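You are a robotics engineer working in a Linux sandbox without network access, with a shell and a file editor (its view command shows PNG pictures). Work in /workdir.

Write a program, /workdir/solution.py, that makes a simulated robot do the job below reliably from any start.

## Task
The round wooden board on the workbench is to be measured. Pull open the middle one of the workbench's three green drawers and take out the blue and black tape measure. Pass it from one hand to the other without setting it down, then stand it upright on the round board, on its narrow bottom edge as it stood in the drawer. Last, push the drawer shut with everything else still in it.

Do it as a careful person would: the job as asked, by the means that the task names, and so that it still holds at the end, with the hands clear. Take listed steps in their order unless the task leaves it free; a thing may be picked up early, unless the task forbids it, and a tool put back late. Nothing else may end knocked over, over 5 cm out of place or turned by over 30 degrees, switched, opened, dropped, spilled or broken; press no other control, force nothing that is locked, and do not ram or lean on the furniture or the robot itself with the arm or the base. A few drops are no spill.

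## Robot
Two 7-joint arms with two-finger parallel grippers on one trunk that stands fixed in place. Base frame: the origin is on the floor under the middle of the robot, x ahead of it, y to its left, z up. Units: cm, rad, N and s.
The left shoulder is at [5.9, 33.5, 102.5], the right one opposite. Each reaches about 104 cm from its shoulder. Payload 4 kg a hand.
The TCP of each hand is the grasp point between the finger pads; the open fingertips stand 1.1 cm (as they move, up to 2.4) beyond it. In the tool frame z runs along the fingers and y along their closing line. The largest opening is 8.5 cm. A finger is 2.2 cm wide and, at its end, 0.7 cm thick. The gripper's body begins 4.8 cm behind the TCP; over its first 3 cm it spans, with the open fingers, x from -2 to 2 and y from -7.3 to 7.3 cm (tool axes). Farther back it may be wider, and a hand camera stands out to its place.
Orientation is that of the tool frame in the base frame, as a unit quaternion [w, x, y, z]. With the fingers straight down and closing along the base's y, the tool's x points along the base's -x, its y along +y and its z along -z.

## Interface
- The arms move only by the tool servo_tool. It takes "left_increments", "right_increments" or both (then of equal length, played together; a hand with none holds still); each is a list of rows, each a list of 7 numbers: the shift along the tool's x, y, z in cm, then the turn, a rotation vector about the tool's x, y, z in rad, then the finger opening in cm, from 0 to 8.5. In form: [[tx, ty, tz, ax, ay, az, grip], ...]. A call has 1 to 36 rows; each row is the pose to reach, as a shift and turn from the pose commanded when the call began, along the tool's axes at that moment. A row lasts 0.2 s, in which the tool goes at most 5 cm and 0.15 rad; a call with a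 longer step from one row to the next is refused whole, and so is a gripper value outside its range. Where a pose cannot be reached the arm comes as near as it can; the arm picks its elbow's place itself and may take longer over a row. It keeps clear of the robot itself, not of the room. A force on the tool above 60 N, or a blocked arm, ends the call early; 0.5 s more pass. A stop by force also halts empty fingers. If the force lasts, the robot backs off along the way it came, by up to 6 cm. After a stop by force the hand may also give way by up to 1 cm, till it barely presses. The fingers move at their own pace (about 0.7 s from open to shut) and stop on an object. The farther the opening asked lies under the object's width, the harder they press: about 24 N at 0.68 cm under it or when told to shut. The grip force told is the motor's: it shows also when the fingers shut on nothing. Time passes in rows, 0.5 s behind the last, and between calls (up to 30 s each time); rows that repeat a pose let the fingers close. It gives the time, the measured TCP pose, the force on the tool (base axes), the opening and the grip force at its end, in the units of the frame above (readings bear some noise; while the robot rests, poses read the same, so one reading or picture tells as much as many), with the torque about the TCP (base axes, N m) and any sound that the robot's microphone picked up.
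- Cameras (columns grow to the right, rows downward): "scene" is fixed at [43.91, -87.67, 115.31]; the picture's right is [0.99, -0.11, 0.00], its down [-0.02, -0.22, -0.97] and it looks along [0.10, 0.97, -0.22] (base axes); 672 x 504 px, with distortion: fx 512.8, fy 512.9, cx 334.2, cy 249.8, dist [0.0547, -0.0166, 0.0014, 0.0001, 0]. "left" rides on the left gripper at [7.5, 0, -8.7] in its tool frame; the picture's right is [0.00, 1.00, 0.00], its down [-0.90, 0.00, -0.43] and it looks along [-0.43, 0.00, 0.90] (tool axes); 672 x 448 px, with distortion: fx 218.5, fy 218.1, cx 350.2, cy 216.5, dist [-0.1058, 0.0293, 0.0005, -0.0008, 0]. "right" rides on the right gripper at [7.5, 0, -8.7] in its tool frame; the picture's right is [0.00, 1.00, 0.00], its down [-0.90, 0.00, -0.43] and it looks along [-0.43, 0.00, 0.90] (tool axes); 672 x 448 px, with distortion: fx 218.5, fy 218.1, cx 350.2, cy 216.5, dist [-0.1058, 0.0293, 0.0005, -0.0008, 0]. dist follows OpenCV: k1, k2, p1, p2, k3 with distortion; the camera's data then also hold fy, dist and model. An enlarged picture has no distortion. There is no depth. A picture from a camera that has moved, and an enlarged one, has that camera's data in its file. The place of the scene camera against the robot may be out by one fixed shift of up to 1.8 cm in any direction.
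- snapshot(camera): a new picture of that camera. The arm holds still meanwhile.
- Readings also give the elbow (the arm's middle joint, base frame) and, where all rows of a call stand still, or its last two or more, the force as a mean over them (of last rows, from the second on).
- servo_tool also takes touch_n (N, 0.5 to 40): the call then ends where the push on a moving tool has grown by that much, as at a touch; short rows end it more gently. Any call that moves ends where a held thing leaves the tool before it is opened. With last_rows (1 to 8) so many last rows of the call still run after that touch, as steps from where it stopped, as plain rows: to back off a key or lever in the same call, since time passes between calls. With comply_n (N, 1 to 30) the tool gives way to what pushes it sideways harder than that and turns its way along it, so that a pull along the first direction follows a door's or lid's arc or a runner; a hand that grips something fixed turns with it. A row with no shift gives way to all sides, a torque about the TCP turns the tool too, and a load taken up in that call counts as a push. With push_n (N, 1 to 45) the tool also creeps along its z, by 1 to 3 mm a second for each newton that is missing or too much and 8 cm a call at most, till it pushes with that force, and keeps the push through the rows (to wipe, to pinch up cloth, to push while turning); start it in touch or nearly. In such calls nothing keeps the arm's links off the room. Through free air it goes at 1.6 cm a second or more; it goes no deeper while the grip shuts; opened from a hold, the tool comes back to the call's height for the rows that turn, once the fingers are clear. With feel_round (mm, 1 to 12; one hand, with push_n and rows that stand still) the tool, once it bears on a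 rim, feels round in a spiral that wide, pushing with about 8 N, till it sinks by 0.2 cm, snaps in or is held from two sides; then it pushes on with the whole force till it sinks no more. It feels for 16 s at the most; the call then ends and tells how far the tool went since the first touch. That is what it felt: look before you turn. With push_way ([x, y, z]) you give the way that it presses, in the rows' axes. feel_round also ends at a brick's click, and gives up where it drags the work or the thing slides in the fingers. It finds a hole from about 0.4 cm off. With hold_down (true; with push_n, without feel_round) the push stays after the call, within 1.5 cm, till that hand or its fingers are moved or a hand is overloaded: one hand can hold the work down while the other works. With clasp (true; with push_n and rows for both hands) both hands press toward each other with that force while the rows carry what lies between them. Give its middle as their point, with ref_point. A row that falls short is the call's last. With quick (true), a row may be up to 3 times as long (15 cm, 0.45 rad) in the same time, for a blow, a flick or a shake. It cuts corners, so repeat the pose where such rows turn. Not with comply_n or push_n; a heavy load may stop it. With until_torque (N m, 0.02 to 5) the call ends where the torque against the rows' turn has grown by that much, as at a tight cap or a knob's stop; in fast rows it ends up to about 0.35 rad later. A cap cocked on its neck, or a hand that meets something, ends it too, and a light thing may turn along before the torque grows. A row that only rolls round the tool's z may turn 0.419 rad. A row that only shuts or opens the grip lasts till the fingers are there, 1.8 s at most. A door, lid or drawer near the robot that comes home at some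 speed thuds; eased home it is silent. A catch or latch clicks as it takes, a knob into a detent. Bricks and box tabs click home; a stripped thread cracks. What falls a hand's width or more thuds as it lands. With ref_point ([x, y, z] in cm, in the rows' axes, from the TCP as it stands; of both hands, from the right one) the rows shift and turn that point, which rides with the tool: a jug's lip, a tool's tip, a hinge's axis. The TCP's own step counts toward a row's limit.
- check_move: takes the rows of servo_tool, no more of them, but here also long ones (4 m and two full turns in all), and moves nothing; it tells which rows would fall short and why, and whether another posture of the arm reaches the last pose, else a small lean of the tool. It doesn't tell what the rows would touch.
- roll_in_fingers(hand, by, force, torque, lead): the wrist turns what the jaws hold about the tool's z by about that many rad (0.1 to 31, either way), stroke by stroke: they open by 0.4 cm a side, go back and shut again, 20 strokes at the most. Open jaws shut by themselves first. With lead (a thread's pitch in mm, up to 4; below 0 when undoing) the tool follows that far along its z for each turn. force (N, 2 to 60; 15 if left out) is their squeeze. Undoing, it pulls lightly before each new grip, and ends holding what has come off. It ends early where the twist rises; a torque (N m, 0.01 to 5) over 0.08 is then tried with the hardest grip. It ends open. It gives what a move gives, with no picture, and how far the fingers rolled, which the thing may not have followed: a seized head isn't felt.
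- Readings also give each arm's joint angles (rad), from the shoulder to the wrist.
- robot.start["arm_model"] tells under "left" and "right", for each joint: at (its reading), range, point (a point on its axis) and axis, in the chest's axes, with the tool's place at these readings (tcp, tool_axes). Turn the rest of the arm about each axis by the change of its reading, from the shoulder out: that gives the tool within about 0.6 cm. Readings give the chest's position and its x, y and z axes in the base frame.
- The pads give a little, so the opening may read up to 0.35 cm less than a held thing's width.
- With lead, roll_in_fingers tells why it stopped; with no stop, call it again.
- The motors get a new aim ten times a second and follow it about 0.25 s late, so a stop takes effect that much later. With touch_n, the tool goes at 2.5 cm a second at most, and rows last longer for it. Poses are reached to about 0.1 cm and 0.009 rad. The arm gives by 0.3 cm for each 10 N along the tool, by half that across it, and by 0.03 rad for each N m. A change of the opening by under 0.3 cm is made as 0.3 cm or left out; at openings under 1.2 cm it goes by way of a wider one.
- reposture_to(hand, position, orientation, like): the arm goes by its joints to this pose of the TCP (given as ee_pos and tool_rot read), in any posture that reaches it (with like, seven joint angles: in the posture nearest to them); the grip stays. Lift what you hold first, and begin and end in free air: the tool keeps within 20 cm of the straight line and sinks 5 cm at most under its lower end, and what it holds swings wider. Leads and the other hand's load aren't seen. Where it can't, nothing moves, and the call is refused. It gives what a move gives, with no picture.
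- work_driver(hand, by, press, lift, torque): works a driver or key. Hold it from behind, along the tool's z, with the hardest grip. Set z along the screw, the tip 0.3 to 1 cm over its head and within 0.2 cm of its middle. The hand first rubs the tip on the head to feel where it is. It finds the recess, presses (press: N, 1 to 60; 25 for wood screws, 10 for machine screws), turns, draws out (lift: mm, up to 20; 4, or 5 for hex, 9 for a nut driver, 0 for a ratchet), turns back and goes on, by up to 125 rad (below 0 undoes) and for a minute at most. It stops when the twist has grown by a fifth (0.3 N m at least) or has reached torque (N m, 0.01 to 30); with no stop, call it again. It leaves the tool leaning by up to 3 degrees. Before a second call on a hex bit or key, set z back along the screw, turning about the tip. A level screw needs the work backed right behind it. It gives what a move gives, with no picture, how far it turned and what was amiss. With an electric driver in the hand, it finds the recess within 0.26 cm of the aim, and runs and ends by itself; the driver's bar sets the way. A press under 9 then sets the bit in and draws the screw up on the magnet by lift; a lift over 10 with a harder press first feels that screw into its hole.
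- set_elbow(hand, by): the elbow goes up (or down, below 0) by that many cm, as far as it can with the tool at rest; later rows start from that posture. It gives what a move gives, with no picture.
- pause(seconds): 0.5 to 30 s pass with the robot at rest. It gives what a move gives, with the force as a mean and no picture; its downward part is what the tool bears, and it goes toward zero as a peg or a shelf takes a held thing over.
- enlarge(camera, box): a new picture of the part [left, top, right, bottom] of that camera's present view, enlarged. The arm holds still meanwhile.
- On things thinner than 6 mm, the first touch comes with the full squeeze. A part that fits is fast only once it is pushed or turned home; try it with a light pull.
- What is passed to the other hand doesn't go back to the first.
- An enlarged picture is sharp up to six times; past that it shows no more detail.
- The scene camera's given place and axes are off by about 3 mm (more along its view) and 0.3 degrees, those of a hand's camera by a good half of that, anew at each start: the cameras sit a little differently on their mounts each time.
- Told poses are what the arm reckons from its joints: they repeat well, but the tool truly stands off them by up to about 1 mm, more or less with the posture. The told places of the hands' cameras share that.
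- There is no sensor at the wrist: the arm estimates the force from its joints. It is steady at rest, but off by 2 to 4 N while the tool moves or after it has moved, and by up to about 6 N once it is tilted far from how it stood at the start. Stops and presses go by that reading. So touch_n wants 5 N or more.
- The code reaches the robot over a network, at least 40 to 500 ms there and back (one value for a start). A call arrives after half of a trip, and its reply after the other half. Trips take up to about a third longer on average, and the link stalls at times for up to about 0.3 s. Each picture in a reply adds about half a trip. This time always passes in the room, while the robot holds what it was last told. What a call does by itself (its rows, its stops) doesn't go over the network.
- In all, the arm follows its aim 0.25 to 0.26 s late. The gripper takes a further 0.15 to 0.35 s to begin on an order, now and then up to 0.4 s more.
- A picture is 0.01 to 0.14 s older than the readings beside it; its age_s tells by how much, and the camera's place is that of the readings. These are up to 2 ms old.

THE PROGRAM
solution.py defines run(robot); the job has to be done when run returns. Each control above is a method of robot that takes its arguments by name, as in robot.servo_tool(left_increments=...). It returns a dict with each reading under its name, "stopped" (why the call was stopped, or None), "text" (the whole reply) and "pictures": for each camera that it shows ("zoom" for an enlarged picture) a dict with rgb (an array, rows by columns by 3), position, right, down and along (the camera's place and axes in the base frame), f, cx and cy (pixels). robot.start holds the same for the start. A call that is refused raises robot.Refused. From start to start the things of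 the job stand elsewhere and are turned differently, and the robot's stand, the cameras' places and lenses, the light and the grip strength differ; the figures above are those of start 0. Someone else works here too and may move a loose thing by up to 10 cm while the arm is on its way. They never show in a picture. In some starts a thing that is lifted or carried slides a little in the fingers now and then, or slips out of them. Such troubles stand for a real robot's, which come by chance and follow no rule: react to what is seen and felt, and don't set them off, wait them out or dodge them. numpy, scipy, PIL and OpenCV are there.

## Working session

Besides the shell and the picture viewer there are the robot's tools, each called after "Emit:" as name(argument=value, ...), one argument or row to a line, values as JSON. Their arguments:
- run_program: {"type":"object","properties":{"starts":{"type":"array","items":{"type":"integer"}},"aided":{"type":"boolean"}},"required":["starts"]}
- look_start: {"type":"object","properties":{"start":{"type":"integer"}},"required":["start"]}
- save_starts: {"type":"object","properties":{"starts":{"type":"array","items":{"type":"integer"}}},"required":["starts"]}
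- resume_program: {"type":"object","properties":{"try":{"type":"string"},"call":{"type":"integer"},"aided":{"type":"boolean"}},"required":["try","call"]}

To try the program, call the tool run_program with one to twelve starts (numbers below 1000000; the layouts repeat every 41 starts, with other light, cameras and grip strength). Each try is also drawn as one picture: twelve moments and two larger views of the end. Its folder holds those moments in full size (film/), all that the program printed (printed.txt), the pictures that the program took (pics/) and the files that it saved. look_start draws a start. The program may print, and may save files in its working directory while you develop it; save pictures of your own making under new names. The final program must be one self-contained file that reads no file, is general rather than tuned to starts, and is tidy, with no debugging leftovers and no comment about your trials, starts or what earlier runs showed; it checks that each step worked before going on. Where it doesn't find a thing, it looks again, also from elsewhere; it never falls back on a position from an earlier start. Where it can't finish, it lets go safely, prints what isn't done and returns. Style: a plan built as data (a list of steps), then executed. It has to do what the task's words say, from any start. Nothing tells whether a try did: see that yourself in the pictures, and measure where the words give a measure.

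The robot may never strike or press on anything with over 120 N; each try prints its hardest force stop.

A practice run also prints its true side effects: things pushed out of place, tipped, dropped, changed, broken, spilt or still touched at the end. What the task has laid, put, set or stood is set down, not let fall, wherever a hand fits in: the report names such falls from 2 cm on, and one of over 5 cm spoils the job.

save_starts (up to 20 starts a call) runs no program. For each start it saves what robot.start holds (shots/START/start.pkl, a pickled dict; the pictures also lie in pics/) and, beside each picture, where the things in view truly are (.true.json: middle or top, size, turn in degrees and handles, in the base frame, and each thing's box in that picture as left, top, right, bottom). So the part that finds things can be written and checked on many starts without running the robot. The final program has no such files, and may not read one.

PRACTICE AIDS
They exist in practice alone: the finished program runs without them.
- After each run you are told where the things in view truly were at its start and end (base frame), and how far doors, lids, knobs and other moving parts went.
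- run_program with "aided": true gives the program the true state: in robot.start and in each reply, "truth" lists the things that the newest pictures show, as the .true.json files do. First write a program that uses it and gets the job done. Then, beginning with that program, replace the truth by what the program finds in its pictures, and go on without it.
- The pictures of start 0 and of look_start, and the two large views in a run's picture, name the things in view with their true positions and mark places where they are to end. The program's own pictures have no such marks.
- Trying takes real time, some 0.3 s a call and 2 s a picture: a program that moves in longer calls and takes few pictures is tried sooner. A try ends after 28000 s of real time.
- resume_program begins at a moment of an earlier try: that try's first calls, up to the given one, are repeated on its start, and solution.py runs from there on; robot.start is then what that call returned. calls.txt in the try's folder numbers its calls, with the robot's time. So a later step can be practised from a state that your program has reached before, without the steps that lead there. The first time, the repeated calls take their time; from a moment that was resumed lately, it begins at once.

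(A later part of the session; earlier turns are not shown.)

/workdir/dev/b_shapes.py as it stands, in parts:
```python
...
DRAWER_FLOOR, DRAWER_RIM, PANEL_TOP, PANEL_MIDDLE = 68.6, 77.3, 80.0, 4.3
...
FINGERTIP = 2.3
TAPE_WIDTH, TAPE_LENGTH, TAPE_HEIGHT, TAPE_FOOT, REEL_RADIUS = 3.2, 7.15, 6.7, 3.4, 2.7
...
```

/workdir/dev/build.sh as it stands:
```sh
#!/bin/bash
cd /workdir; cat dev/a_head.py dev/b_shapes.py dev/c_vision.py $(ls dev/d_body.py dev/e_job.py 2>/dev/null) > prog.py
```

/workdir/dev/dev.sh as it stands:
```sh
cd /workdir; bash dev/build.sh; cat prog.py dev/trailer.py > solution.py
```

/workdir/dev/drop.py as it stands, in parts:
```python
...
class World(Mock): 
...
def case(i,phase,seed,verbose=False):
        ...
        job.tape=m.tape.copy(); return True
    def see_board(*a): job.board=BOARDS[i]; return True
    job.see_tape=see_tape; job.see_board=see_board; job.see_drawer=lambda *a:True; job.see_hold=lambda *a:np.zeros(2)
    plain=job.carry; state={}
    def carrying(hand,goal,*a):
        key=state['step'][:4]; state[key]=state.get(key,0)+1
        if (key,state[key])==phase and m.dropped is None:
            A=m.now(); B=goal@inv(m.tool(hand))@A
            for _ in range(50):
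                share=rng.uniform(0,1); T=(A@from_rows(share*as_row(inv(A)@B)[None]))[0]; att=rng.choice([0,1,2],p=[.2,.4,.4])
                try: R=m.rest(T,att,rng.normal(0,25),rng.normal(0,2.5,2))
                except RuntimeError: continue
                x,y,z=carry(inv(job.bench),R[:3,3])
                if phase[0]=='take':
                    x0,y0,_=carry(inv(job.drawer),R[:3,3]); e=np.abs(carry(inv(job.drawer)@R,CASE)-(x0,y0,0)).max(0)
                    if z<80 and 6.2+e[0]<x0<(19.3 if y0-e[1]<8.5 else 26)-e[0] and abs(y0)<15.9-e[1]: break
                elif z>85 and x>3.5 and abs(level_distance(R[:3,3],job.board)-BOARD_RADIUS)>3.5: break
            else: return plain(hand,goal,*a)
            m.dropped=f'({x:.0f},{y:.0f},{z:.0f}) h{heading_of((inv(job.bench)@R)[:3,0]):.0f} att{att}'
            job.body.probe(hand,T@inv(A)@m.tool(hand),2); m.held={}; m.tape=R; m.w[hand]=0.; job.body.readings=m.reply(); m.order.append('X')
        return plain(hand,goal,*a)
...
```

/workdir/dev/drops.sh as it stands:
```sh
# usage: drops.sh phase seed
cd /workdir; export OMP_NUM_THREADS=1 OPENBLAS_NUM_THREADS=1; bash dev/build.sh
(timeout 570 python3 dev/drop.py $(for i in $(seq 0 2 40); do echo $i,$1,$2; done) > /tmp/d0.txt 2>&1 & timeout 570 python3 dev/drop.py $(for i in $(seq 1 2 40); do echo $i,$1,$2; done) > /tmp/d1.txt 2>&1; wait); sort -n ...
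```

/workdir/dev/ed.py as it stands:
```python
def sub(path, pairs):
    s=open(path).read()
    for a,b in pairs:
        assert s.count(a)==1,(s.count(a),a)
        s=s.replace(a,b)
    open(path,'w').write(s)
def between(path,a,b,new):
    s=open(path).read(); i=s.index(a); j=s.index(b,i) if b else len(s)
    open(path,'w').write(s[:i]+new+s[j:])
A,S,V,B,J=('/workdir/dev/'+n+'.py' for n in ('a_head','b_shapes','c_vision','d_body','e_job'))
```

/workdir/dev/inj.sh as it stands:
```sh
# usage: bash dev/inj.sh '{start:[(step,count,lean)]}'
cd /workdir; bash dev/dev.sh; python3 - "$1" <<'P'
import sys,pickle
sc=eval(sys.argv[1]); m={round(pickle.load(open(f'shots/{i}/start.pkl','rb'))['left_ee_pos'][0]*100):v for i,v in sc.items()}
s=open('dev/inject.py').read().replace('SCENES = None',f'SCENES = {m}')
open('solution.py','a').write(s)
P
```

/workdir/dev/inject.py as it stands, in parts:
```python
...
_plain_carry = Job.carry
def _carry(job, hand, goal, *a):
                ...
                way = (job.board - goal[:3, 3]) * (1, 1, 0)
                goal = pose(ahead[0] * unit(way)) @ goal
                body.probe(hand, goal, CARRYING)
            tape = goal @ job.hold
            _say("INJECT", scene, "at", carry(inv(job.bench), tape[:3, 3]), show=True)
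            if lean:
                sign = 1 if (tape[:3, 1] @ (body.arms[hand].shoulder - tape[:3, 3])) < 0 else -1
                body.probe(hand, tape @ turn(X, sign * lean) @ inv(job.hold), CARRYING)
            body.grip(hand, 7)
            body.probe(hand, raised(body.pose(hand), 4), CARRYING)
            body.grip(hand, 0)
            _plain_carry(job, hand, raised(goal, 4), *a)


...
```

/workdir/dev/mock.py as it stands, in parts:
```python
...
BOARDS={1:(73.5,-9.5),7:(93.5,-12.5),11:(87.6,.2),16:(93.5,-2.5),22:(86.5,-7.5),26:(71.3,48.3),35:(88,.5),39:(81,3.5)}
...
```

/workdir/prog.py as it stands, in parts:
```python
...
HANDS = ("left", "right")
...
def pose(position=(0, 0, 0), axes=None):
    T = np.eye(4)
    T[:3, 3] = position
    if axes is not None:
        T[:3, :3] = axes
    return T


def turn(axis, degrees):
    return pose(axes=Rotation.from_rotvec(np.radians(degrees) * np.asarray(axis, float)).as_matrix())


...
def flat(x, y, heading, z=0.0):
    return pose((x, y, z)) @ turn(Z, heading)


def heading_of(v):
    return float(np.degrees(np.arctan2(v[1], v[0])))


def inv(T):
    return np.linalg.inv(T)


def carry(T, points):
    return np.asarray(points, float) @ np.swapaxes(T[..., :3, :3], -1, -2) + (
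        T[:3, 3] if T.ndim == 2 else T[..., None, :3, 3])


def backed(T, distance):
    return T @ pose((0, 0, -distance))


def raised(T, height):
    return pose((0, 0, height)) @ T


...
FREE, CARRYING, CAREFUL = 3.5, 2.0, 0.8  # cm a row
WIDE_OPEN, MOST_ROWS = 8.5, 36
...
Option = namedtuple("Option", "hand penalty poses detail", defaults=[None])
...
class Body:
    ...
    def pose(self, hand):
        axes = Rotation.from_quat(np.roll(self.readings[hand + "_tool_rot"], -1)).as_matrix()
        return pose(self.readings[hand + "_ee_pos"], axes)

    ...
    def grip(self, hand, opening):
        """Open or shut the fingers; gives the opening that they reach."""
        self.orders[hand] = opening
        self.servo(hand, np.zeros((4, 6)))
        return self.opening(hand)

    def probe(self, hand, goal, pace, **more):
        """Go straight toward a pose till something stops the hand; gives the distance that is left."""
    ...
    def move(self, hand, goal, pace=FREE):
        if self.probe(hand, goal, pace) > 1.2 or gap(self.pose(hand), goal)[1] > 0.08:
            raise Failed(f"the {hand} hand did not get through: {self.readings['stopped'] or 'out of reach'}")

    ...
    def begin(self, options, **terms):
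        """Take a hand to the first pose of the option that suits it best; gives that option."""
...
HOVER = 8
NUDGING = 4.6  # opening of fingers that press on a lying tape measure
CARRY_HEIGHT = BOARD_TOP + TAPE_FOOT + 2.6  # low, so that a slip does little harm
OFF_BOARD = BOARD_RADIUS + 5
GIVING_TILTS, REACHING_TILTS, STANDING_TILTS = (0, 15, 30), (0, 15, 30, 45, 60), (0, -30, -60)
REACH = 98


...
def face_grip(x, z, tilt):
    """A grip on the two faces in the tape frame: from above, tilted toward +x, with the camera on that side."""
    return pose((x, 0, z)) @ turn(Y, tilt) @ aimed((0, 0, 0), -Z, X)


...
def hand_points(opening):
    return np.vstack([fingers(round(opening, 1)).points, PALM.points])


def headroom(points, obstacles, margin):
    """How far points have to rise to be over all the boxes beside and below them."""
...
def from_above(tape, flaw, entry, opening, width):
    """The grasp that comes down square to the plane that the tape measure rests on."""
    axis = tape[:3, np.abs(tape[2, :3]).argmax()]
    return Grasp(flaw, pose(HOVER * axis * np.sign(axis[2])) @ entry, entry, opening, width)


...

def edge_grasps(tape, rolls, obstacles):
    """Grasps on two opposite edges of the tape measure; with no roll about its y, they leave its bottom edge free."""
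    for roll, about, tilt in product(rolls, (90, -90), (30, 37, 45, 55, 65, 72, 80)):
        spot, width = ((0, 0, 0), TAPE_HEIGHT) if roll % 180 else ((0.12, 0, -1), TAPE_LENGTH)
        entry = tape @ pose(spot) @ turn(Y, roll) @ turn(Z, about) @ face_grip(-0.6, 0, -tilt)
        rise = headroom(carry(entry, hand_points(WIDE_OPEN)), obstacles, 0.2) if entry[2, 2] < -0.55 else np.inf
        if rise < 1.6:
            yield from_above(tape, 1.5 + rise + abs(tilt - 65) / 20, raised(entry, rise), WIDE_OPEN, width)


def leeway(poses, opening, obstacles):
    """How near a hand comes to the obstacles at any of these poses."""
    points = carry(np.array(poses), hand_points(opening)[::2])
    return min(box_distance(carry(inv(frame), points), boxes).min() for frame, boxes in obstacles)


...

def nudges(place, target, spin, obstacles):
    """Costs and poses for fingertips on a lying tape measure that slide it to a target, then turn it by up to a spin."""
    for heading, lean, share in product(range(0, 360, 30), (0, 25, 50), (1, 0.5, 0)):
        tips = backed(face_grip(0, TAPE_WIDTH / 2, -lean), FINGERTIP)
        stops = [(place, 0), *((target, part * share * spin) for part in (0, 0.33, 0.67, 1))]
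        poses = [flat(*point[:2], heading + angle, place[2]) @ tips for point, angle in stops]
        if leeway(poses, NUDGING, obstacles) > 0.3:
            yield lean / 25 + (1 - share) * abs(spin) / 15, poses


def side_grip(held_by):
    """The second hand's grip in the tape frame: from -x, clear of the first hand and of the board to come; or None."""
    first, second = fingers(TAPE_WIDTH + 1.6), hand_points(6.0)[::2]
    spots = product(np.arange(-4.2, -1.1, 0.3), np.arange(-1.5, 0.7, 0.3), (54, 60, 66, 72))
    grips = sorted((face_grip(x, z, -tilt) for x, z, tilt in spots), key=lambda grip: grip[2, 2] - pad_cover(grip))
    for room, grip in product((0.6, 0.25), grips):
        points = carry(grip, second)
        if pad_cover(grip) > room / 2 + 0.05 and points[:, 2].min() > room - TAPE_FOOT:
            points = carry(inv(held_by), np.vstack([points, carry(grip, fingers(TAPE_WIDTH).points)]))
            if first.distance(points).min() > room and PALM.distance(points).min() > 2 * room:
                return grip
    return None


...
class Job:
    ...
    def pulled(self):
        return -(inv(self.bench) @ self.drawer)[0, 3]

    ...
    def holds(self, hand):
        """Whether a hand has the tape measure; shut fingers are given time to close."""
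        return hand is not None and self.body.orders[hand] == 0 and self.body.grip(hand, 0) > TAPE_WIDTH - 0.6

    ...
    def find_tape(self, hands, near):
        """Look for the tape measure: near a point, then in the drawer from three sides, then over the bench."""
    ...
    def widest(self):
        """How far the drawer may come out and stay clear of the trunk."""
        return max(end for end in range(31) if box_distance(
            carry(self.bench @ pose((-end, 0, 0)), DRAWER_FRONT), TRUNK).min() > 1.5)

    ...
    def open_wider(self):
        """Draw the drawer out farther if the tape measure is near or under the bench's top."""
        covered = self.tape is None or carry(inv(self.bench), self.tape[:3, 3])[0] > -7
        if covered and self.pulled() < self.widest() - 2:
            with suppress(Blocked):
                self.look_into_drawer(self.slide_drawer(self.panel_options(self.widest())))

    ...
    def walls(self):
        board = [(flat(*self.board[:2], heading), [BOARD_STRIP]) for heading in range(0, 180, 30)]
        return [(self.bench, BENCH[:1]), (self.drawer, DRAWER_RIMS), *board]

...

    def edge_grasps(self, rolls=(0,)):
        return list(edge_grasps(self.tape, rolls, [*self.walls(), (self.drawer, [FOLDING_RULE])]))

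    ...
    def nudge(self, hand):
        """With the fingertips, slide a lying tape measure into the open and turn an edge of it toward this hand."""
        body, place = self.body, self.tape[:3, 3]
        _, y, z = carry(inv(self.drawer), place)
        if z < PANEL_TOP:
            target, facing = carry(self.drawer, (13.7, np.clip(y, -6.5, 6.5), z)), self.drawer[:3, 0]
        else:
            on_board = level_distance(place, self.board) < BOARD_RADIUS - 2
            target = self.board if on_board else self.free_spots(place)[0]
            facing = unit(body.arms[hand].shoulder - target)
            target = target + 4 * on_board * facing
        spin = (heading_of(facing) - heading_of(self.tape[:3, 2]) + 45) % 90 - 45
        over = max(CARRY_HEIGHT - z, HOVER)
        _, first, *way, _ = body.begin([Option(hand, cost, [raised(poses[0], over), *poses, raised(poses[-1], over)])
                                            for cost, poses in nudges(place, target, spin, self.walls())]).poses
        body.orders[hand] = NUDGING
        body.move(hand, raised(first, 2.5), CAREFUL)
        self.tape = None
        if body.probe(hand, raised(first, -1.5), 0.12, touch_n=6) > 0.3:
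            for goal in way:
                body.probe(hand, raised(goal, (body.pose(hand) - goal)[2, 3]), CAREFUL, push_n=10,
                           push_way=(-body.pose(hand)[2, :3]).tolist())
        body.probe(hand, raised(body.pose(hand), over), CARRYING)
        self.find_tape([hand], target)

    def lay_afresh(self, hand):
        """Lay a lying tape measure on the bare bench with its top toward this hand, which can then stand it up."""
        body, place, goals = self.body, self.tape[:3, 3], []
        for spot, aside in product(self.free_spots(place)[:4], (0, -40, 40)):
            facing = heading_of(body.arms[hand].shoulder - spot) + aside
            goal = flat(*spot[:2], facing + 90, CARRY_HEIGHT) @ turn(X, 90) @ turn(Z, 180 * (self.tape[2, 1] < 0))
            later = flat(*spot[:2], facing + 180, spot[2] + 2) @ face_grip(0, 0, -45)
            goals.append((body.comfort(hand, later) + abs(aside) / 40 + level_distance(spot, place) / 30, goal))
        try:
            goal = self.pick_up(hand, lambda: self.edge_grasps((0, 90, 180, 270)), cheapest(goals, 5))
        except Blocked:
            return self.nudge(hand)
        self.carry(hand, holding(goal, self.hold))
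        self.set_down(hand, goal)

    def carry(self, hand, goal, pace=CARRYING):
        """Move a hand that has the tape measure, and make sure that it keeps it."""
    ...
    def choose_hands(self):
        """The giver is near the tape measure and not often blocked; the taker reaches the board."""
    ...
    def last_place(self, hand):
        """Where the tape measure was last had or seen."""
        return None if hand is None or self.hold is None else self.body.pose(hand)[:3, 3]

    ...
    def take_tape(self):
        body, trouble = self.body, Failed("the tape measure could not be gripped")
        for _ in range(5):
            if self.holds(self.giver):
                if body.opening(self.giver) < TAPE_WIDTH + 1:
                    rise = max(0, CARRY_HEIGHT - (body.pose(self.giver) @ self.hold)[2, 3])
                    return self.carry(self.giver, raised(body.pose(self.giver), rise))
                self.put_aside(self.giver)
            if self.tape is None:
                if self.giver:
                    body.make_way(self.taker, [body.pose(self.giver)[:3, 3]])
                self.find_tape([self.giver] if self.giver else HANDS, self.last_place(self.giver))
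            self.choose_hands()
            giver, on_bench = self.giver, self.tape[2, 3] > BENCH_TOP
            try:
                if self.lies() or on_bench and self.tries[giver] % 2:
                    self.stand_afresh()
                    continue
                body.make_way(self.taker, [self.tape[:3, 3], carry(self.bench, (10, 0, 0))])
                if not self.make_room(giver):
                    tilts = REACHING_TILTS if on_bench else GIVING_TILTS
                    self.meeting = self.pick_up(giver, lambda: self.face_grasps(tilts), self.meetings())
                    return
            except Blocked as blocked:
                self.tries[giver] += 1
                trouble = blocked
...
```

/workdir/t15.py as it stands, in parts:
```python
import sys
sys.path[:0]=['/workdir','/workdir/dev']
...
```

```bash
cd /workdir; export OMP_NUM_THREADS=1 OPENBLAS_NUM_THREADS=1; python3 - <<'E'
import sys; sys.path.insert(0,'dev')
from ed import *
between(J,"def edge_grasps(tape, rolls, obstacles):","def leeway(",'''def edge_grasps(tape, styles, obstacles):
    """Grasps on two opposite edges of the tape measure, each style being a roll about its y and a tilt."""
    for (roll, tilt), about in product(styles, (90, -90)):
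        spot, width = ((0, 0, 0), TAPE_HEIGHT) if roll % 180 else ((0.12, 0, -1), TAPE_LENGTH)
        entry = tape @ pose(spot) @ turn(Y, roll) @ turn(Z, about) @ face_grip(-0.6, 0, -tilt)
        rise = headroom(carry(entry, hand_points(WIDE_OPEN)), obstacles, 0.2) if entry[2, 2] < -0.55 else np.inf
        if rise < 1.6:
            yield from_above(tape, 1.5 + rise + abs(abs(tilt - 90) - 25) / 20, raised(entry, rise), WIDE_OPEN, width)


''')
sub(J,[
('''    def edge_grasps(self, rolls=(0,)):
        return list(edge_grasps(self.tape, rolls,''','''    def edge_grasps(self, styles=STANDING_STYLES):
        return list(edge_grasps(self.tape, styles,'''),
("self.edge_grasps((0, 90, 180, 270))","self.edge_grasps(LAYING_STYLES)"),
("REACH = 98\n","""STANDING_STYLES = [(0, tilt) for tilt in (30, 37, 45, 55, 65, 72, 80)]  # these leave the bottom edge free
LAYING_STYLES = list(product((0, 90, 180, 270), (80, 90, 100, 112, 125, 135, 143)))
REACH = 98
"""),
])
E
bash dev/build.sh; bash dev/drops.sh k 0
```

```text
0  0 ok (-19,9,72) h120 att0 l X l r take:F n=54 cpu=14
1  0 ok (-14,9,70) h42 att1 l X le l r take:F n=71 cpu=19
2  0 ok (-9,8,72) h17 att0 l X l r take:F n=58 cpu=14
3  0 ok (-11,7,70) h-159 att1 l X lz le l r take:F n=85 cpu=23
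4  0 ok (-16,8,70) h-113 att1 l X le le r l take:F n=93 cpu=25
5  0 ok (-19,9,72) h159 att0 l X l r take:F n=56 cpu=14
6  0 ok (-19,10,70) h163 att2 l X Nl lz le l r take:F short left [ 0.34  1.05  0.27  0.06  0.17  2.08 -1.6 ] n=96 cpu=25
7  0 ok (-12,10,72) h-49 att0 l X l r take:F n=55 cpu=14
8  0 ok (-16,4,70) h127 att1 l X le l r take:F n=82 cpu=18
9  0 ok (-18,7,70) h-171 att2 l X lz le l r take:F n=86 cpu=23
10  0 ok (-13,6,70) h-98 att1 r X le le l r take:F n=87 cpu=23
11  0 ok (-11,7,72) h117 att0 l X r l take:F n=58 cpu=14
12  0 ok (-17,-8,70) h79 att2 l X re re r l take:F n=86 cpu=23
13  0 ok (-17,7,70) h121 att1 l X re l r take:F n=76 cpu=14
14  0 ok (-18,12,72) h27 att0 l X l r take:F n=56 cpu=11
15  0 ok (-11,9,70) h104 att1 l X Nl re re r l take:F n=96 cpu=23
16  0 ok (-11,7,70) h-159 att2 l X lz le r l take:F n=88 cpu=22
17  0 ok (-20,7,72) h125 att0 l X l r take:F n=55 cpu=13
18  0 ok (-11,9,70) h-54 att2 l X lz le l r take:F n=90 cpu=19
19  0 ok (-19,12,70) h100 att2 l X Nl le le l r take:F n=101 cpu=23
20  0 ok (-13,9,70) h16 att1 l X le l r take:F n=68 cpu=16
21  0 ok (-9,12,70) h-107 att2 l X lz le r l take:F n=89 cpu=20
22  0 ok (-16,9,70) h-157 att2 le l X Nl le r l take:F n=93 cpu=21
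23  0 ok (-13,10,70) h43 att1 l X le l r take:F n=73 cpu=14
24  0 ok (-15,11,70) h130 att1 l X lz le r l take:F n=88 cpu=19
25  0 ok (-14,10,70) h119 att1 l X lz le r l take:F n=93 cpu=21
26  0 ok (-10,1,70) h-132 att1 r X le le r l take:F n=91 cpu=20
27  0 ok (-13,9,72) h-144 att0 r X r l take:F n=55 cpu=13
28  0 ok (-15,12,70) h-174 att2 le l X le l r take:F n=93 cpu=20
29  0 ok (-15,11,70) h121 att1 l X lz le r l take:F n=97 cpu=21
30  0 ok (-15,11,70) h161 att1 l X Nl lz le l r take:F n=96 cpu=23
31  0 ok (-11,10,72) h-165 att0 l X l r take:F n=58 cpu=13
32  0 ok (-19,8,70) h-174 att2 le l X Nl lz le l r take:F n=116 cpu=27
33  0 ok (-15,8,70) h-84 att1 l X Nl le le l r take:F n=99 cpu=24
34  0 ok (-10,13,72) h-169 att0 le l X le l r take:F n=86 cpu=19
35  0 ok (-10,9,70) h17 att1 r X le l r take:F n=70 cpu=15
36  0 ok (-13,11,70) h-13 att1 le l X Nl rz re l r take:F n=109 cpu=26
37  0 ok (-11,8,70) h15 att2 l X Nl lz le l r take:F n=96 cpu=22
38  0 ok (-10,10,72) h-47 att0 l X l r take:F n=56 cpu=13
39  0 ok (-13,10,72) h16 att0 l X l r take:F n=58 cpu=13
40  0 ok (-11,5,70) h34 att1 l X lz le r l take:F n=91 cpu=20
```

```bash
cd /workdir; python3 - <<'E'
s=open('dev/inject.py').read()
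s=s.replace("""            body.grip(hand, 7)
            body.probe(hand, raised(body.pose(hand), 4), CARRYING)
""","""            body.grip(hand, 7)
            body.probe(hand, raised(backed(body.pose(hand), 6), 2), FREE)
""").replace("_plain_carry(job, hand, raised(goal, 4), *a)","_plain_carry(job, hand, body.pose(hand), *a)")
open('dev/inject.py','w').write(s)
E
bash dev/inj.sh '{3:[("take",2,50)],12:[("take",2,50)],15:[("take",2,45)],37:[("take",2,50)],33:[("stan",1,50)],10:[("stan",2,50)]}'
```

```text
(no output)
```

Emit:
run_program(
  starts=[3,12,15,37,33,10],
  aided=true,
)

```text
start 3: the program ran to its end; ended at 412 s after 144 calls; force stops 0; side effects: none; picture: runs/027_start3/film.png
truly, at the start (base frame, cm): measuring drawer middle [71.9, -2.0, 71.5], slid to 0.0 (shut 0.0, open 32.0); cherry cheese board middle [90.4, -17.9, 86.0], turned 5.0 degrees
truly, at the end (base frame, cm): measuring drawer middle [71.9, -2.0, 71.5], slid to -0.0 (shut 0.0, open 32.0); tape measure middle [90.6, -17.7, 90.3], turned 26.0 degrees; cherry cheese board middle [90.4, -17.9, 86.0], turned 5.0 degrees; tool rest middle [55.4, 78.4, 103.6], turned to -0.0 degrees (shut -30.0, open 10.0)
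truly, parts that move: measuring drawer slides from 0 (shut) to 320 (open) mm: 0 at the start, 0 to 225.1 on the way, -0 at the end; abrasives drawer slides from 0 (shut) to 320 (open) mm: 0 at the start, 0 to 0 on the way, 0 at the end; calliper leg turns from 0 (shut) to 70 (open) degrees: 0 at the start, 0 to 0 on the way, 0 at the end; finishes cupboard door turns from 0 (shut) to 105 (open) degrees: 0 at the start, 0 to 0 on the way, 0 at the end; tool rest turns from -30 (shut) to 10 (open) degrees: -0 at the start, -0 to -0 on the way, -0 at the end; base clamp lever turns from 0 (shut) to 60 (open) degrees: 0 at the start, 0 to 0 on the way, 0 at the end; lathe parts drawer slides from 0 (shut) to 320 (open) mm: 0 at the start, 0 to 0 on the way, 0 at the end; timber cupboard door turns from 0 (shut) to 105 (open) degrees: 0 at the start, 0 to 0 on the way, 0 at the end
[27 80s] INJECT [('take', 2, 50)] at [-8.97  8.11 93.  ]
[29 84s] serv left heard: thud
take the tape measure out: the tape measure slipped from the left hand
take the tape measure out: the tape measure is not where it was seen
Done.

start 12: the program ran to its end; ended at 294 s after 104 calls; force stops 0; side effects: none; picture: runs/027_start12/film.png
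truly, at the start (base frame, cm): measuring drawer middle [81.9, 3.0, 71.5], slid to 0.0 (shut 0.0, open 32.0); cherry cheese board middle [83.2, -5.6, 86.0], turned -23.0 degrees
truly, at the end (base frame, cm): measuring drawer middle [81.8, 3.0, 71.5], slid to 0.06 (shut 0.0, open 32.0); tape measure middle [82.5, -5.9, 90.3], turned -57.0 degrees; cherry cheese board middle [83.2, -5.6, 86.0], turned -23.0 degrees; red-capped centre marker middle [35.5, 85.2, 107.2], turned 0.0 degrees; hex key middle [38.5, 85.6, 97.4], turned 0.0 degrees; steel drift pin middle [34.2, 83.4, 93.2], turned 0.0 degrees; belt door middle [21.8, 87.4, 103.0], turned to 0.0 degrees (shut 0.0, open 85.0); stop button middle [18.0, 90.1, 118.8], slid to -0.0 (shut 0.0, open 0.4); belt tension lever middle [6.5, 79.1, 96.8], turned to -0.0 degrees (shut 0.0, open 22.0); tool rest middle [65.4, 83.3, 103.6], turned to -0.0 degrees (shut -30.0, open 10.0); rest clamp lever middle [68.3, 77.2, 95.0], turned to 0.0 degrees (shut 0.0, open 70.0); lathe spindle middle [20.1, 100.0, 108.0], turned to -0.0 degrees (shut 0.0, open 360.0)
truly, parts that move: measuring drawer slides from 0 (shut) to 320 (open) mm: 0 at the start, 0 to 291.1 on the way, 0.6 at the end; lathe parts drawer slides from 0 (shut) to 320 (open) mm: 0 at the start, 0 to 0 on the way, 0 at the end; belt door turns from 0 (shut) to 85 (open) degrees: 0 at the start, 0 to 0 on the way, 0 at the end; belt tension lever turns from 0 (shut) to 22 (open) degrees: -0 at the start, -0 to -0 on the way, -0 at the end; tool rest turns from -30 (shut) to 10 (open) degrees: -0 at the start, -0 to -0 on the way, -0 at the end; rest clamp lever turns from 0 (shut) to 70 (open) degrees: 0 at the start, 0 to 0 on the way, 0 at the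 end; direction switch turns from 0 (shut) to 90 (open) degrees: 0 at the start, 0 to 0 on the way, 0 at the end; lathe spindle turns from 0 (shut) to 360 (open) degrees: -0 at the start, -0 to -0 on the way, -0 at the end
[25 74s] INJECT [('take', 2, 50)] at [-13.05  -7.33  93.  ]
[27 79s] serv left heard: thud
take the tape measure out: the tape measure slipped from the left hand
Done.

start 15: the program ran to its end; ended at 87 s after 36 calls; force stops 0; side effects: tape tipped; tape was dropped, not set down; tape measure was let fall 23 cm into its place; picture: runs/027_start15/film.png
truly, at the start (base frame, cm): measuring drawer middle [71.9, -7.0, 71.5], slid to 0.0 (shut 0.0, open 32.0); cherry cheese board middle [71.1, -19.3, 86.0], turned 89.0 degrees
truly, at the end (base frame, cm): measuring drawer middle [49.5, -7.0, 71.5], slid to 22.41 (shut 0.0, open 32.0); tape measure middle [45.7, 4.4, 70.2], turned 145.0 degrees; cherry cheese board middle [71.1, -19.3, 86.0], turned 89.0 degrees; pencil middle [40.1, -12.0, 69.0], turned 95.0 degrees; folding rule middle [49.1, -10.0, 70.3], turned 90.0 degrees; ruler middle [55.6, -7.0, 68.7], turned 90.0 degrees; outside callipers middle [63.6, -7.6, 68.9], turned 90.0 degrees; calliper leg middle [67.1, -9.4, 68.9], turned to 0.0 degrees (shut 0.0, open 70.0)
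truly, parts that move: measuring drawer slides from 0 (shut) to 320 (open) mm: 0 at the start, 0 to 224.1 on the way, 224.1 at the end; abrasives drawer slides from 0 (shut) to 320 (open) mm: 0 at the start, 0 to 0 on the way, 0 at the end; finishes cupboard door turns from 0 (shut) to 105 (open) degrees: 0 at the start, 0 to 0 on the way, 0 at the end; calliper leg turns from 0 (shut) to 70 (open) degrees: 0 at the start, 0 to 0 on the way, 0 at the end
[24 65s] INJECT [('take', 2, 45)] at [-10.64  11.1   93.  ]
[26 69s] serv left heard: thud
take the tape measure out: the tape measure slipped from the left hand
take the tape measure out: no clear way for the arm
take the tape measure out: no clear way for the arm
take the tape measure out: no clear way for the arm
take the tape measure out: no clear way for the arm
take the tape measure out: no clear way for the arm
Not done: take the tape measure out; pass it to the other hand; stand it on the round board; move the hands away; push the drawer shut; clear the hands

start 37: the program ran to its end; ended at 352 s after 135 calls; force stops 0; side effects: none; picture: runs/027_start37/film.png
truly, at the start (base frame, cm): measuring drawer middle [71.9, -2.0, 71.5], slid to 0.0 (shut 0.0, open 32.0); cherry cheese board middle [71.5, -10.6, 86.0], turned -172.0 degrees
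truly, at the end (base frame, cm): measuring drawer middle [71.9, -2.0, 71.5], slid to -0.0 (shut 0.0, open 32.0); tape measure middle [74.6, -17.6, 90.3], turned 13.0 degrees; cherry cheese board middle [74.4, -17.6, 86.0], turned -171.0 degrees; rest clamp lever middle [58.3, 72.2, 95.0], turned to 0.0 degrees (shut 0.0, open 70.0); tool rest middle [55.4, 78.4, 103.6], turned to -0.0 degrees (shut -30.0, open 10.0); red-capped centre marker middle [25.5, 80.2, 107.2], turned 0.0 degrees; hex key middle [28.5, 80.6, 97.4], turned 0.0 degrees; steel drift pin middle [24.2, 78.4, 93.2], turned 0.0 degrees; base clamp lever middle [57.8, 70.3, 80.6], turned to 0.0 degrees (shut 0.0, open 60.0); speed dial middle [20.9, 83.6, 117.5], turned to 54.0 degrees (shut 0.0, open 270.0)
truly, parts that move: measuring drawer slides from 0 (shut) to 320 (open) mm: 0 at the start, 0 to 226.3 on the way, -0 at the end; abrasives drawer slides from 0 (shut) to 320 (open) mm: 0 at the start, 0 to 0 on the way, 0 at the end; finishes cupboard door turns from 0 (shut) to 105 (open) degrees: 0 at the start, 0 to 0 on the way, 0 at the end; lathe parts drawer slides from 0 (shut) to 320 (open) mm: 0 at the start, 0 to 0 on the way, 0 at the end; calliper leg turns from 0 (shut) to 70 (open) degrees: 0 at the start, 0 to 0 on the way, 0 at the end; rest clamp lever turns from 0 (shut) to 70 (open) degrees: 0 at the start, 0 to 0 on the way, 0 at the end; tool rest turns from -30 (shut) to 10 (open) degrees: -0 at the start, -0 to -0 on the way, -0 at the end; base clamp lever turns from 0 (shut) to 60 (open) degrees: 0 at the start, 0 to 0 on the way, 0 at the end
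[24 64s] INJECT [('take', 2, 50)] at [-11.09  11.74  92.8 ]
[26 69s] serv left heard: thud
take the tape measure out: the tape measure slipped from the left hand
Done.

start 33: the program ran to its end; ended at 215 s after 87 calls; force stops 0; side effects: none; picture: runs/027_start33/film.png
truly, at the start (base frame, cm): measuring drawer middle [76.9, 13.0, 71.5], slid to 0.0 (shut 0.0, open 32.0); cherry cheese board middle [93.6, -3.0, 86.0], turned 81.0 degrees
truly, at the end (base frame, cm): measuring drawer middle [76.9, 13.0, 71.5], slid to 0.0 (shut 0.0, open 32.0); tape measure middle [94.2, -2.6, 90.3], turned -71.0 degrees; cherry cheese board middle [93.6, -3.0, 86.0], turned 81.0 degrees; red-capped centre marker middle [30.5, 95.2, 107.2], turned 0.0 degrees; hex key middle [33.5, 95.6, 97.4], turned 0.0 degrees; steel drift pin middle [29.2, 93.4, 93.2], turned 0.0 degrees; speed dial middle [26.0, 98.6, 117.5], turned to 54.0 degrees (shut 0.0, open 270.0); rest clamp lever middle [63.3, 87.2, 95.0], turned to 0.0 degrees (shut 0.0, open 70.0); tool rest middle [60.4, 93.3, 103.6], turned to -0.0 degrees (shut -30.0, open 10.0); belt door middle [16.8, 97.4, 103.0], turned to 0.0 degrees (shut 0.0, open 85.0)
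truly, parts that move: measuring drawer slides from 0 (shut) to 320 (open) mm: 0 at the start, 0 to 273.8 on the way, 0 at the end; lathe parts drawer slides from 0 (shut) to 320 (open) mm: 0 at the start, 0 to 0 on the way, 0 at the end; belt door turns from 0 (shut) to 85 (open) degrees: 0 at the start, 0 to 0 on the way, 0 at the end; speed dial turns from 0 (shut) to 270 (open) degrees: 54 at the start, 54 to 54 on the way, 54 at the end; direction switch turns from 0 (shut) to 90 (open) degrees: 0 at the start, 0 to 0 on the way, 0 at the end; lathe spindle turns from 0 (shut) to 360 (open) degrees: -0 at the start, -0 to -0 on the way, -0 at the end; calliper leg turns from 0 (shut) to 70 (open) degrees: 0 at the start, 0 to 0 on the way, 0 at the end; abrasives drawer slides from 0 (shut) to 320 (open) mm: 0 at the start, 0 to 0 on the way, 0 at the end
[40 103s] INJECT [('stan', 1, 50)] at [26.51 -5.43 93.  ]
stand it on the round board: the tape measure slipped from the right hand
Done.

start 10: the program ran to its end; ended at 196 s after 68 calls; force stops 0; side effects: none; picture: runs/027_start10/film.png
truly, at the start (base frame, cm): measuring drawer middle [76.9, 13.0, 71.5], slid to 0.0 (shut 0.0, open 32.0); cherry cheese board middle [92.1, 1.2, 86.0], turned -1.0 degrees
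truly, at the end (base frame, cm): measuring drawer middle [76.8, 13.0, 71.5], slid to 0.11 (shut 0.0, open 32.0); tape measure middle [91.8, -1.8, 90.3], turned 2.0 degrees; cherry cheese board middle [92.1, 1.2, 86.0], turned -1.0 degrees; red-capped centre marker middle [30.5, 95.2, 107.2], turned 0.0 degrees; hook magnet middle [34.0, 96.6, 107.7], turned 0.0 degrees; belt door middle [16.8, 97.4, 103.0], turned to 0.0 degrees (shut 0.0, open 85.0); steel drift pin middle [29.2, 93.4, 93.2], turned 0.0 degrees; hex key middle [33.5, 95.6, 97.4], turned 0.0 degrees; lathe spindle middle [15.1, 110.0, 108.0], turned to -0.0 degrees (shut 0.0, open 360.0); tool rest middle [60.4, 93.3, 103.6], turned to -0.0 degrees (shut -30.0, open 10.0)
truly, parts that move: measuring drawer slides from 0 (shut) to 320 (open) mm: 0 at the start, 0 to 273.6 on the way, 1.1 at the end; lathe parts drawer slides from 0 (shut) to 320 (open) mm: 0 at the start, 0 to 0 on the way, 0 at the end; belt door turns from 0 (shut) to 85 (open) degrees: 0 at the start, 0 to 0 on the way, 0 at the end; speed dial turns from 0 (shut) to 270 (open) degrees: 54 at the start, 54 to 54 on the way, 54 at the end; belt tension lever turns from 0 (shut) to 22 (open) degrees: -0 at the start, -0 to -0 on the way, -0 at the end; lathe spindle turns from 0 (shut) to 360 (open) degrees: -0 at the start, -0 to -0 on the way, -0 at the end; tool rest turns from -30 (shut) to 10 (open) degrees: -0 at the start, -0 to -0 on the way, -0 at the end; calliper leg turns from 0 (shut) to 70 (open) degrees: 0 at the start, 0 to 0 on the way, 0 at the end
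[42 114s] INJECT [('stan', 2, 50)] at [ 35.6 -11.4  93. ]
stand it on the round board: the tape measure slipped from the left hand
Done.
```

```bash
cd /workdir; for s in 15 3 37; do echo == $s; grep -v "^    \|==" runs/027_start$s/log.txt | cut -c1-120 | sed -n '4,26p'; done; tail -5 runs/027_start15/log.txt | cut -c1-160
```

```text
== 15
[18 50s] see_tape [11.52 11.35 72.  ] 119 up=1 
[24 65s] INJECT [('take', 2, 45)] at [-10.64  11.1   93.  ]
[26 69s] serv left heard: thud
[36 86s] see_board False 0.4 [ 70.81 -19.21  87.  ] err [ 0.29 -0.09]
[36 86s] see_tape [16.86 11.44 70.2 ] 145 up=0 err [ 0.18  0.   -0.14] yaw -0 tilt 90/90
== 3
[21 63s] see_tape [13.53  8.33 72.  ] -168 up=1 err [-0.11 -0.13 -0.1 ] yaw 2 tilt 0/1
[27 80s] INJECT [('take', 2, 50)] at [-8.97  8.11 93.  ]
[29 84s] serv left heard: thud
[37 97s] see_board False 0.4 [ 90.39 -17.8   87.  ] err [ 0.01 -0.1 ]
[37 97s] see_tape [14.19 -3.96 70.2 ] -49 up=0 err [ 0.02  0.   -0.24] yaw 2 tilt 90/90
[41 114s] see_tape [14.4  -3.95 70.2 ] -49 up=0 err [-0.1   0.   -0.07] yaw 2 tilt 90/90
[45 133s] serv right stopped in row 26 (right hand): the force on the tool changed by as much as was asked; the commande
[53 148s] see_board False 0.4 [ 90.39 -17.8   87.  ] err [ 0.01 -0.1 ]
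[53 148s] see_tape [14.11 -3.74 70.2 ] -85 up=0 err [0.08 0.   0.03] yaw 1 tilt 90/90
[57 163s] see_tape [13.71 -3.57 70.2 ] -84 up=0 err [ 0.29  0.   -0.35] yaw 1 tilt 90/90
[67 196s] serv right stopped in row 22 (right hand): the force on the tool changed by as much as was asked; the commande
[72 204s] see_board True 0.4 [ 89.59 -18.2   87.  ] err [0.81 0.3 ]
[72 204s] see_tape [30.47 -4.65 86.6 ] -63 up=0 err [ 0.22  0.   -0.24] yaw -0 tilt 90/90
[75 217s] see_tape [ 30.01 -12.2   86.6 ] -58 up=0 
[79 228s] see_tape [ 30.   -11.94  86.6 ] -62 up=0 err [ 0.17 -0.    0.12] yaw 1 tilt 90/90
[88 259s] serv right stopped in row 7 (right hand): the force on the tool changed by as much as was asked; the commanded
[93 266s] see_board True 0.4 [ 89.99 -17.8   87.  ] err [ 0.41 -0.1 ]
[93 266s] see_tape [30.17 -4.77 88.4 ] 86 up=1 err [-0.16 -0.23 -0.1 ] yaw -1 tilt 0/1
[98 286s] see_tape [30.21 -4.97 88.4 ] 87 up=1 
[110 314s] see_hold moved [ 0.05 -0.17  0.41]  prior 
[120 338s] see_board True 0.15 [ 90.39 -17.8   87.  ] 
[122 341s] see_board True 0.04 [ 90.79 -17.4   87.  ] err [-0.39 -0.5 ]
[122 341s] see_hold moved [-0.13  0.18  0.1 ] err [ 0.15 -0.02 -0.15] yaw -0 tilt 0/1 prior err [ 0.02 -0.02  0.03] yaw 
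== 37
[18 49s] see_tape [11.56 11.8  72.  ] -16 up=1 
[24 64s] INJECT [('take', 2, 50)] at [-11.09  11.74  92.8 ]
[26 69s] serv left heard: thud
[35 84s] see_board False 0.4 [ 71.01 -10.79  87.  ] err [0.49 0.19]
[35 84s] see_tape [11.02 10.33 70.2 ] -11 up=0 err [ 0.19  0.   -0.42] yaw 4 tilt 90/90
[40 109s] serv left stopped in row 23 (left hand): the force on the tool changed by as much as was asked; the commanded 
[49 121s] see_board False 0.4 [ 71.01 -10.79  87.  ] err [0.49 0.19]
[49 121s] see_tape [13.49  6.53 70.2 ] -12 up=0 err [ 0.18  0.   -0.51] yaw 2 tilt 90/90
[53 136s] see_tape [13.61  6.83 70.2 ] -14 up=0 err [ 0.12  0.   -0.2 ] yaw 0 tilt 90/90
[63 169s] serv left stopped in row 22 (left hand): the force on the tool changed by as much as was asked; the commanded 
[68 176s] see_board True 0.4 [ 73.78 -17.21  87.  ] 
[68 176s] see_tape [30.24  4.56 86.6 ] -119 up=0 
[72 192s] see_tape [30.36  4.49 86.6 ] -119 up=0 
[81 220s] serv left stopped in row 7 (left hand): the force on the tool changed by as much as was asked; the commanded p
[86 226s] see_board True 0.4 [ 74.18 -17.21  87.  ] 
[86 226s] see_tape [30.5   4.51 88.4 ] 121 up=1 
[89 237s] see_tape [30.51  4.54 88.4 ] 121 up=1 
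[99 257s] see_hold moved [ 0.22 -0.16  0.47]  prior 
[109 278s] see_board True 0.15 [ 74.58 -17.61  87.  ] 
[111 282s] see_board True 0.04 [ 74.98 -17.61  87.  ] err [-0.58  0.01]
[111 282s] see_hold moved [-0.08  0.3   0.84] err [-0.08  0.02 -0.17] yaw 1 tilt 1/0 prior err [-0.16  0.02  0.13] yaw 1
[113 289s] serv right stopped in row 27 (right hand): the force on the tool changed by as much as was asked; the command
[118 296s] see_board True 0.4 [ 74.58 -17.61  87.  ] err [-0.18  0.01]
[36 86s] see_tape [16.86 11.44 70.2 ] 145 up=0 err [ 0.18  0.   -0.14] yaw -0 tilt 90/90
[36 86s] == take the tape measure out
[36 86s] == take the tape measure out
[36 86s] == take the tape measure out
[36 86s] == take the tape measure out
```

```bash
cd /workdir; export OMP_NUM_THREADS=1 OPENBLAS_NUM_THREADS=1; python3 - <<'E'
import sys; sys.path.insert(0,'dev')
from ed import *
between(J,"def nudges(place, target, spin, obstacles):","def side_grip(",'''def nudges(place, target, spin, obstacles):
    """Costs, poses and openings for fingertips that slide a lying tape measure to a target, then turn it there.

    Spread over its middle they can turn it by the spin asked; close together near its edge they need less room.
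    """
    styles = [(4.6, 0, 1), (4.6, 0, 0.5), (1.5, 0, 0), (1.5, 1.8, 0)]
    toward = turn(Z, heading_of(target - place))[:3, 0]
    for heading, lean, (opening, ahead, share) in product(range(0, 360, 30), (0, 25, 50), styles):
        tips = backed(face_grip(0, TAPE_WIDTH / 2, -lean), FINGERTIP)
        stops = [(place, 0), *((target, part * share * spin) for part in (0, 0.5, 1))]
        poses = [flat(*(point + ahead * toward)[:2], heading + angle, place[2]) @ tips for point, angle in stops]
        if leeway(poses, opening, obstacles) > 0.3:
            yield lean / 25 + ahead + (1 - share) * (1 + abs(spin) / 15), poses, opening


''')
between(J,"        over = max(CARRY_HEIGHT - z, HOVER)","        body.move(hand, raised(first, 2.5), CAREFUL)",'''        over = max(CARRY_HEIGHT - z, HOVER)
        options = [Option(hand, cost, [raised(poses[0], over), *poses, raised(poses[-1], over)], opening)
                   for cost, poses, opening in nudges(place, target, spin, self.walls())]
        _, _, (_, first, *way, _), body.orders[hand] = body.begin(options)
''')
sub(J,[("NUDGING = 4.6  # opening of fingers that press on a lying tape measure\n",""),
('''        covered = self.tape is None or carry(inv(self.bench), self.tape[:3, 3])[0] > -7
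        if covered and self.pulled() < self.widest() - 2:
''','''        x, _, z = (0, 0, 0) if self.tape is None else carry(inv(self.bench), self.tape[:3, 3])
        if x > -7 and z < PANEL_TOP and self.pulled() < self.widest() - 2:
'''),
('''                self.find_tape([self.giver] if self.giver else HANDS, self.last_place(self.giver))
            self.choose_hands()
''','''                try:
                    self.find_tape([self.giver] if self.giver else HANDS, self.last_place(self.giver))
                finally:
                    self.open_wider()
                continue
            self.choose_hands()
'''),
('''        for _ in range(5):
            if self.holds(self.giver):''','''        for _ in range(7):
            if self.holds(self.giver):'''),
])
s=open('/workdir/dev/drop.py').read()
s=s.replace("rng.normal(0,25),rng.normal(0,2.5,2))","rng.normal(0,25 if seed==0 else 60),rng.normal(0,2.5 if seed==0 else 4.5,2))")
s=s.replace("""    def see_board(*a): job.board=BOARDS[i]; return True
""","""    def see_board(*a): job.board=BOARDS[i]; return True
    put=job.put_drawer
    def put_drawer(F):
        if m.tape is not None and not m.held and m.tape[2,3]<80: m.tape=F@inv(job.drawer)@m.tape
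        put(F)
    job.put_drawer=put_drawer
""")
open('/workdir/dev/drop.py','w').write(s)
E
bash dev/build.sh; bash dev/drops.sh k 1
```

```text
0  1 ok (-15,12,72) h-13 att0 l X l r take:F n=54 cpu=13
1  1 ok (-11,8,72) h81 att0 l X l r take:F n=59 cpu=15
2  1 ok (-10,5,70) h26 att1 l X lz le l r take:F n=85 cpu=24
3  1 ok (-12,8,70) h-117 att1 l X le le l r take:F n=87 cpu=24
4  1 ok (-15,10,70) h-167 att1 l X Nl lz le l r take:F n=94 cpu=28
5  1 ok (-15,9,70) h91 att1 l X Nl le r l take:F n=82 cpu=21
6  1 ok (-16,3,70) h-116 att1 l X le le r l take:F n=89 cpu=24
7  1 ok (-11,12,72) h-2 att0 l X l r take:F n=56 cpu=14
8  1 ok (-17,2,72) h-19 att0 l X l r take:F n=67 cpu=16
9  1 ok (-15,5,72) h-168 att0 l X l r take:F n=58 cpu=14
10  1 ok (-13,11,70) h-92 att2 r X lz le l r take:F n=84 cpu=26
11  1 ok (-13,8,72) h88 att0 l X r l take:F n=57 cpu=15
12  1 ok (-18,-3,70) h80 att1 l X le l r take:F n=69 cpu=19
13  1 ok (-15,-3,70) h118 att1 l X re l r take:F n=76 cpu=17
14  1 FAIL (-17,10,70) h-23 att1 l X Nl take:F take:B take:B take:B take:B budget n=301 cpu=175
15  1 ok (-11,8,72) h-110 att0 l X l r take:F n=57 cpu=14
16  1 ok (-11,2,72) h-173 att0 l X l r take:F n=57 cpu=14
17  1 ok (-18,10,70) h108 att2 l X Nl le le l r take:F n=96 cpu=26
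18  1 ok (-13,5,72) h-81 att0 l X l r take:F n=60 cpu=13
19  1 ok (-17,9,72) h64 att0 l X l r take:F n=58 cpu=14
20  1 ok (-15,8,70) h-63 att2 l X le l r take:F n=70 cpu=16
21  1 ok (-10,10,72) h11 att0 l X l r take:F n=57 cpu=15
22  1 ok (-17,12,72) h140 att0 le l X l r take:F n=66 cpu=19
23  1 ok (-17,0,70) h-66 att2 l X le l r take:F n=71 cpu=17
24  1 ok (-16,13,72) h-180 att0 l X le l r take:F n=66 cpu=19
25  1 ok (-17,11,70) h104 att2 l X Nl le le l r take:F n=97 cpu=27
26  1 ok (-8,-2,70) h-104 att1 r X le le r l take:F n=89 cpu=20
27  1 ok (-10,4,70) h-125 att2 r X le l r take:F n=73 cpu=16
28  1 ok (-13,13,72) h157 att0 le l X l r take:F n=77 cpu=17
29  1 ok (-20,10,70) h174 att1 l X Nl lz le l r take:F n=105 cpu=25
30  1 ok (-16,2,72) h-177 att0 l X l r take:F n=57 cpu=15
31  1 ok (-8,10,72) h-111 att0 l X l r take:F n=58 cpu=14
32  1 ok (-18,12,70) h-174 att2 le l X Nl lz le l r take:F n=119 cpu=32
33  1 ok (-18,10,70) h-95 att1 l X Nl le le l r take:F n=98 cpu=26
34  1 ok (-15,7,70) h-171 att1 le l X lz le r l take:F n=109 cpu=30
35  1 ok (-11,7,72) h98 att0 r X r l take:F n=57 cpu=13
36  1 ok (-13,11,70) h5 att1 le l X Nl rz re l r take:F n=108 cpu=32
37  1 ok (-8,10,70) h25 att1 l X le l r take:F n=70 cpu=15
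39  1 ok (-10,5,70) h63 att2 l X le le r l take:F n=89 cpu=23
```

```bash
cd /workdir; export OMP_NUM_THREADS=1 OPENBLAS_NUM_THREADS=1; timeout 200 python3 t15.py 14,k,1 6 & timeout 200 python3 dev/drop.py 38,k,1 40,k,1 ; wait
```

```text
pick take_tape left drawer [10.  12.1 72. ] x 68 top 0 dist 69.0 goals [4.6, 5.1, 5.5, 6.3, 8.5, 9.3] margin 0.15 s 30
   8 3.2/6.1/2.0/1.2/p85h158 3.2/3.6/inf/2.1/p80h158 3.2/3.7/inf/inf/p75h-112 3.2/3.0/inf/inf/p74h-130 3.2/3.6/inf/inf/p72h-145 3.2/7.0/inf/inf/p60h-112
   -> Failed('the tape measure slipped from the left hand')
pick stand_afresh left drawer [12.85  9.98 70.2 ] x -23 top -113 dist 69.0 goals [3.0, 3.1, inf, inf, inf] margin 0.15 s 30
   0 
   -> Blocked('no clear way for the arm')
pick lay_afresh left drawer [12.85  9.98 70.2 ] x -23 top -113 dist 69.0 goals [0.9, 1.1, 1.4, 2.1, 2.1] margin 0.15 s 30
   0 
   -> Blocked('no clear way for the arm')
pick stand_afresh left drawer [13.7  6.5 70.2] x -16 top -106 dist 68.0 goals [2.9, 3.0, inf, inf, inf] margin 0.15 s 30
   0 
   -> Blocked('no clear way for the arm')
pick lay_afresh left drawer [13.7  6.5 70.2] x -16 top -106 dist 68.0 goals [0.9, 1.0, 1.4, 2.0, 2.0] margin 0.15 s 30
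   7 6.7/2.2/0.1/0.2/p80h-16 6.7/2.8/0.1/0.2/p90h164 6.7/2.2/0.9/0.9/p80h164 6.7/2.2/0.9/0.9/p80h164 6.7/3.8/0.1/0.2/p90h-79 6.7/1.6/inf/inf/p68h164
   -> Blocked('no clear way for the arm')
pick stand_afresh left drawer [13.7  6.5 70.2] x -11 top -101 dist 68.0 goals [2.9, 3.0, inf, inf, inf] margin 0.15 s 30
   0 
   -> Blocked('no clear way for the arm')
38 ('take', 2) 1 ok (-10,10,70) h-34 att2 l X Nl le r l take:F n=83 cpu=20
40 ('take', 2) 1 ok (-10,10,70) h-84 att1 l X Nl le le l r take:F n=97 cpu=26
```

```bash
cd /workdir; export OMP_NUM_THREADS=1 OPENBLAS_NUM_THREADS=1; bash dev/drops.sh s 1 | grep -v "ok.*[a-z] stan:F n=" ; echo
```

```text
4  1 ok (19,-2,87) h22 att1 l r X rz re stan:F short right [ 0.75  1.03  1.21  0.17 -0.68  2.06 -1.51] n=73 cpu=23
6  1 FAIL (7,-5,87) h-67 att2 l r X Nr stan:F stan:F stan:F stan:F stan:F stan:F n=221 cpu=161
8  1 ok (13,-2,87) h1 att2 l r X re stan:F stan:B stan:B n=71 cpu=12
23  1 FAIL (19,-5,87) h36 att1 l r X Nr stan:F stan:F stan:F stan:F stan:F stan:F n=221 cpu=164
31  1 ok (7,-1,87) h111 att1 l r X re stan:F stan:B stan:B n=63 cpu=12
33  1 FAIL (15,20,87) h144 att1 l r X Nr stan:F stan:F stan:F stan:F stan:F stan:F n=230 cpu=66
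37  1 ok (7,17,87) h98 att1 l r X rz re stan:F short right [ 0.82  1.1   0.7  -0.07 -0.27  2.16 -1.6 ] n=70 cpu=22
40  1 ok (17,-2,87) h129 att1 l r X Nr re stan:F stan:B stan:B n=74 cpu=19
```

```bash
cd /workdir; export OMP_NUM_THREADS=1 OPENBLAS_NUM_THREADS=1; bash dev/drops.sh p 1 | grep -v "ok.*[a-z] pass:F n=" ; echo
```

```text
(no output)
```

```bash
cd /workdir; export OMP_NUM_THREADS=1 OPENBLAS_NUM_THREADS=1; bash dev/drops.sh t 1 | grep -v "ok.*[a-z] stan:F n=" ; wc -l /tmp/drop_s1.txt /tmp/drop_p1.txt /tmp/drop_t1.txt
```

```text
2  1 FAIL (49,-3,87) h-65 att2 l r X stan:F stan:B stan:B stan:B stan:B stan:B n=42 cpu=15
5  1 FAIL (30,-15,89) h141 att1 l r X Nr stan:F stan:F stan:F stan:F stan:F stan:F n=229 cpu=80
6  1 FAIL (33,-7,89) h129 att2 l r X re stan:F stan:B stan:B stan:B stan:B stan:B n=58 cpu=12
8  1 ok (26,-14,89) h94 att1 l r X re re stan:F short right [ 0.36  1.03 -0.16  0.16  0.15  2.13 -0.01] n=87 cpu=20
12  1 FAIL (17,15,87) h-79 att2 l r X Nr stan:F stan:F stan:F stan:F stan:F stan:F n=223 cpu=88
20  1 FAIL (23,-11,89) h-57 att2 l r X Nr stan:F stan:F stan:F stan:F stan:F stan:F n=221 cpu=132
21  1 ok (24,-15,90) h94 att0 l r X stan:F n=41 cpu=9
25  1 FAIL (32,-16,89) h72 att1 l r X Nr stan:F stan:F stan:F stan:F stan:F stan:F n=262 cpu=72
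30  1 ok (20,-9,90) h139 att0 l r X stan:F n=41 cpu=9
32  1 ok (35,-19,90) h-120 att0 le l r X stan:F n=64 cpu=12
33  1 ok (32,3,87) h69 att1 l r X Nr rz re stan:F stan:F stan:F stan:F n=163 cpu=67
35  1 ok (32,-16,90) h43 att0 r l X stan:F n=42 cpu=8
37  1 ok (24,-8,90) h87 att0 l r X stan:F n=40 cpu=8
  41 /tmp/drop_s1.txt
  41 /tmp/drop_p1.txt
  41 /tmp/drop_t1.txt
 123 total
```

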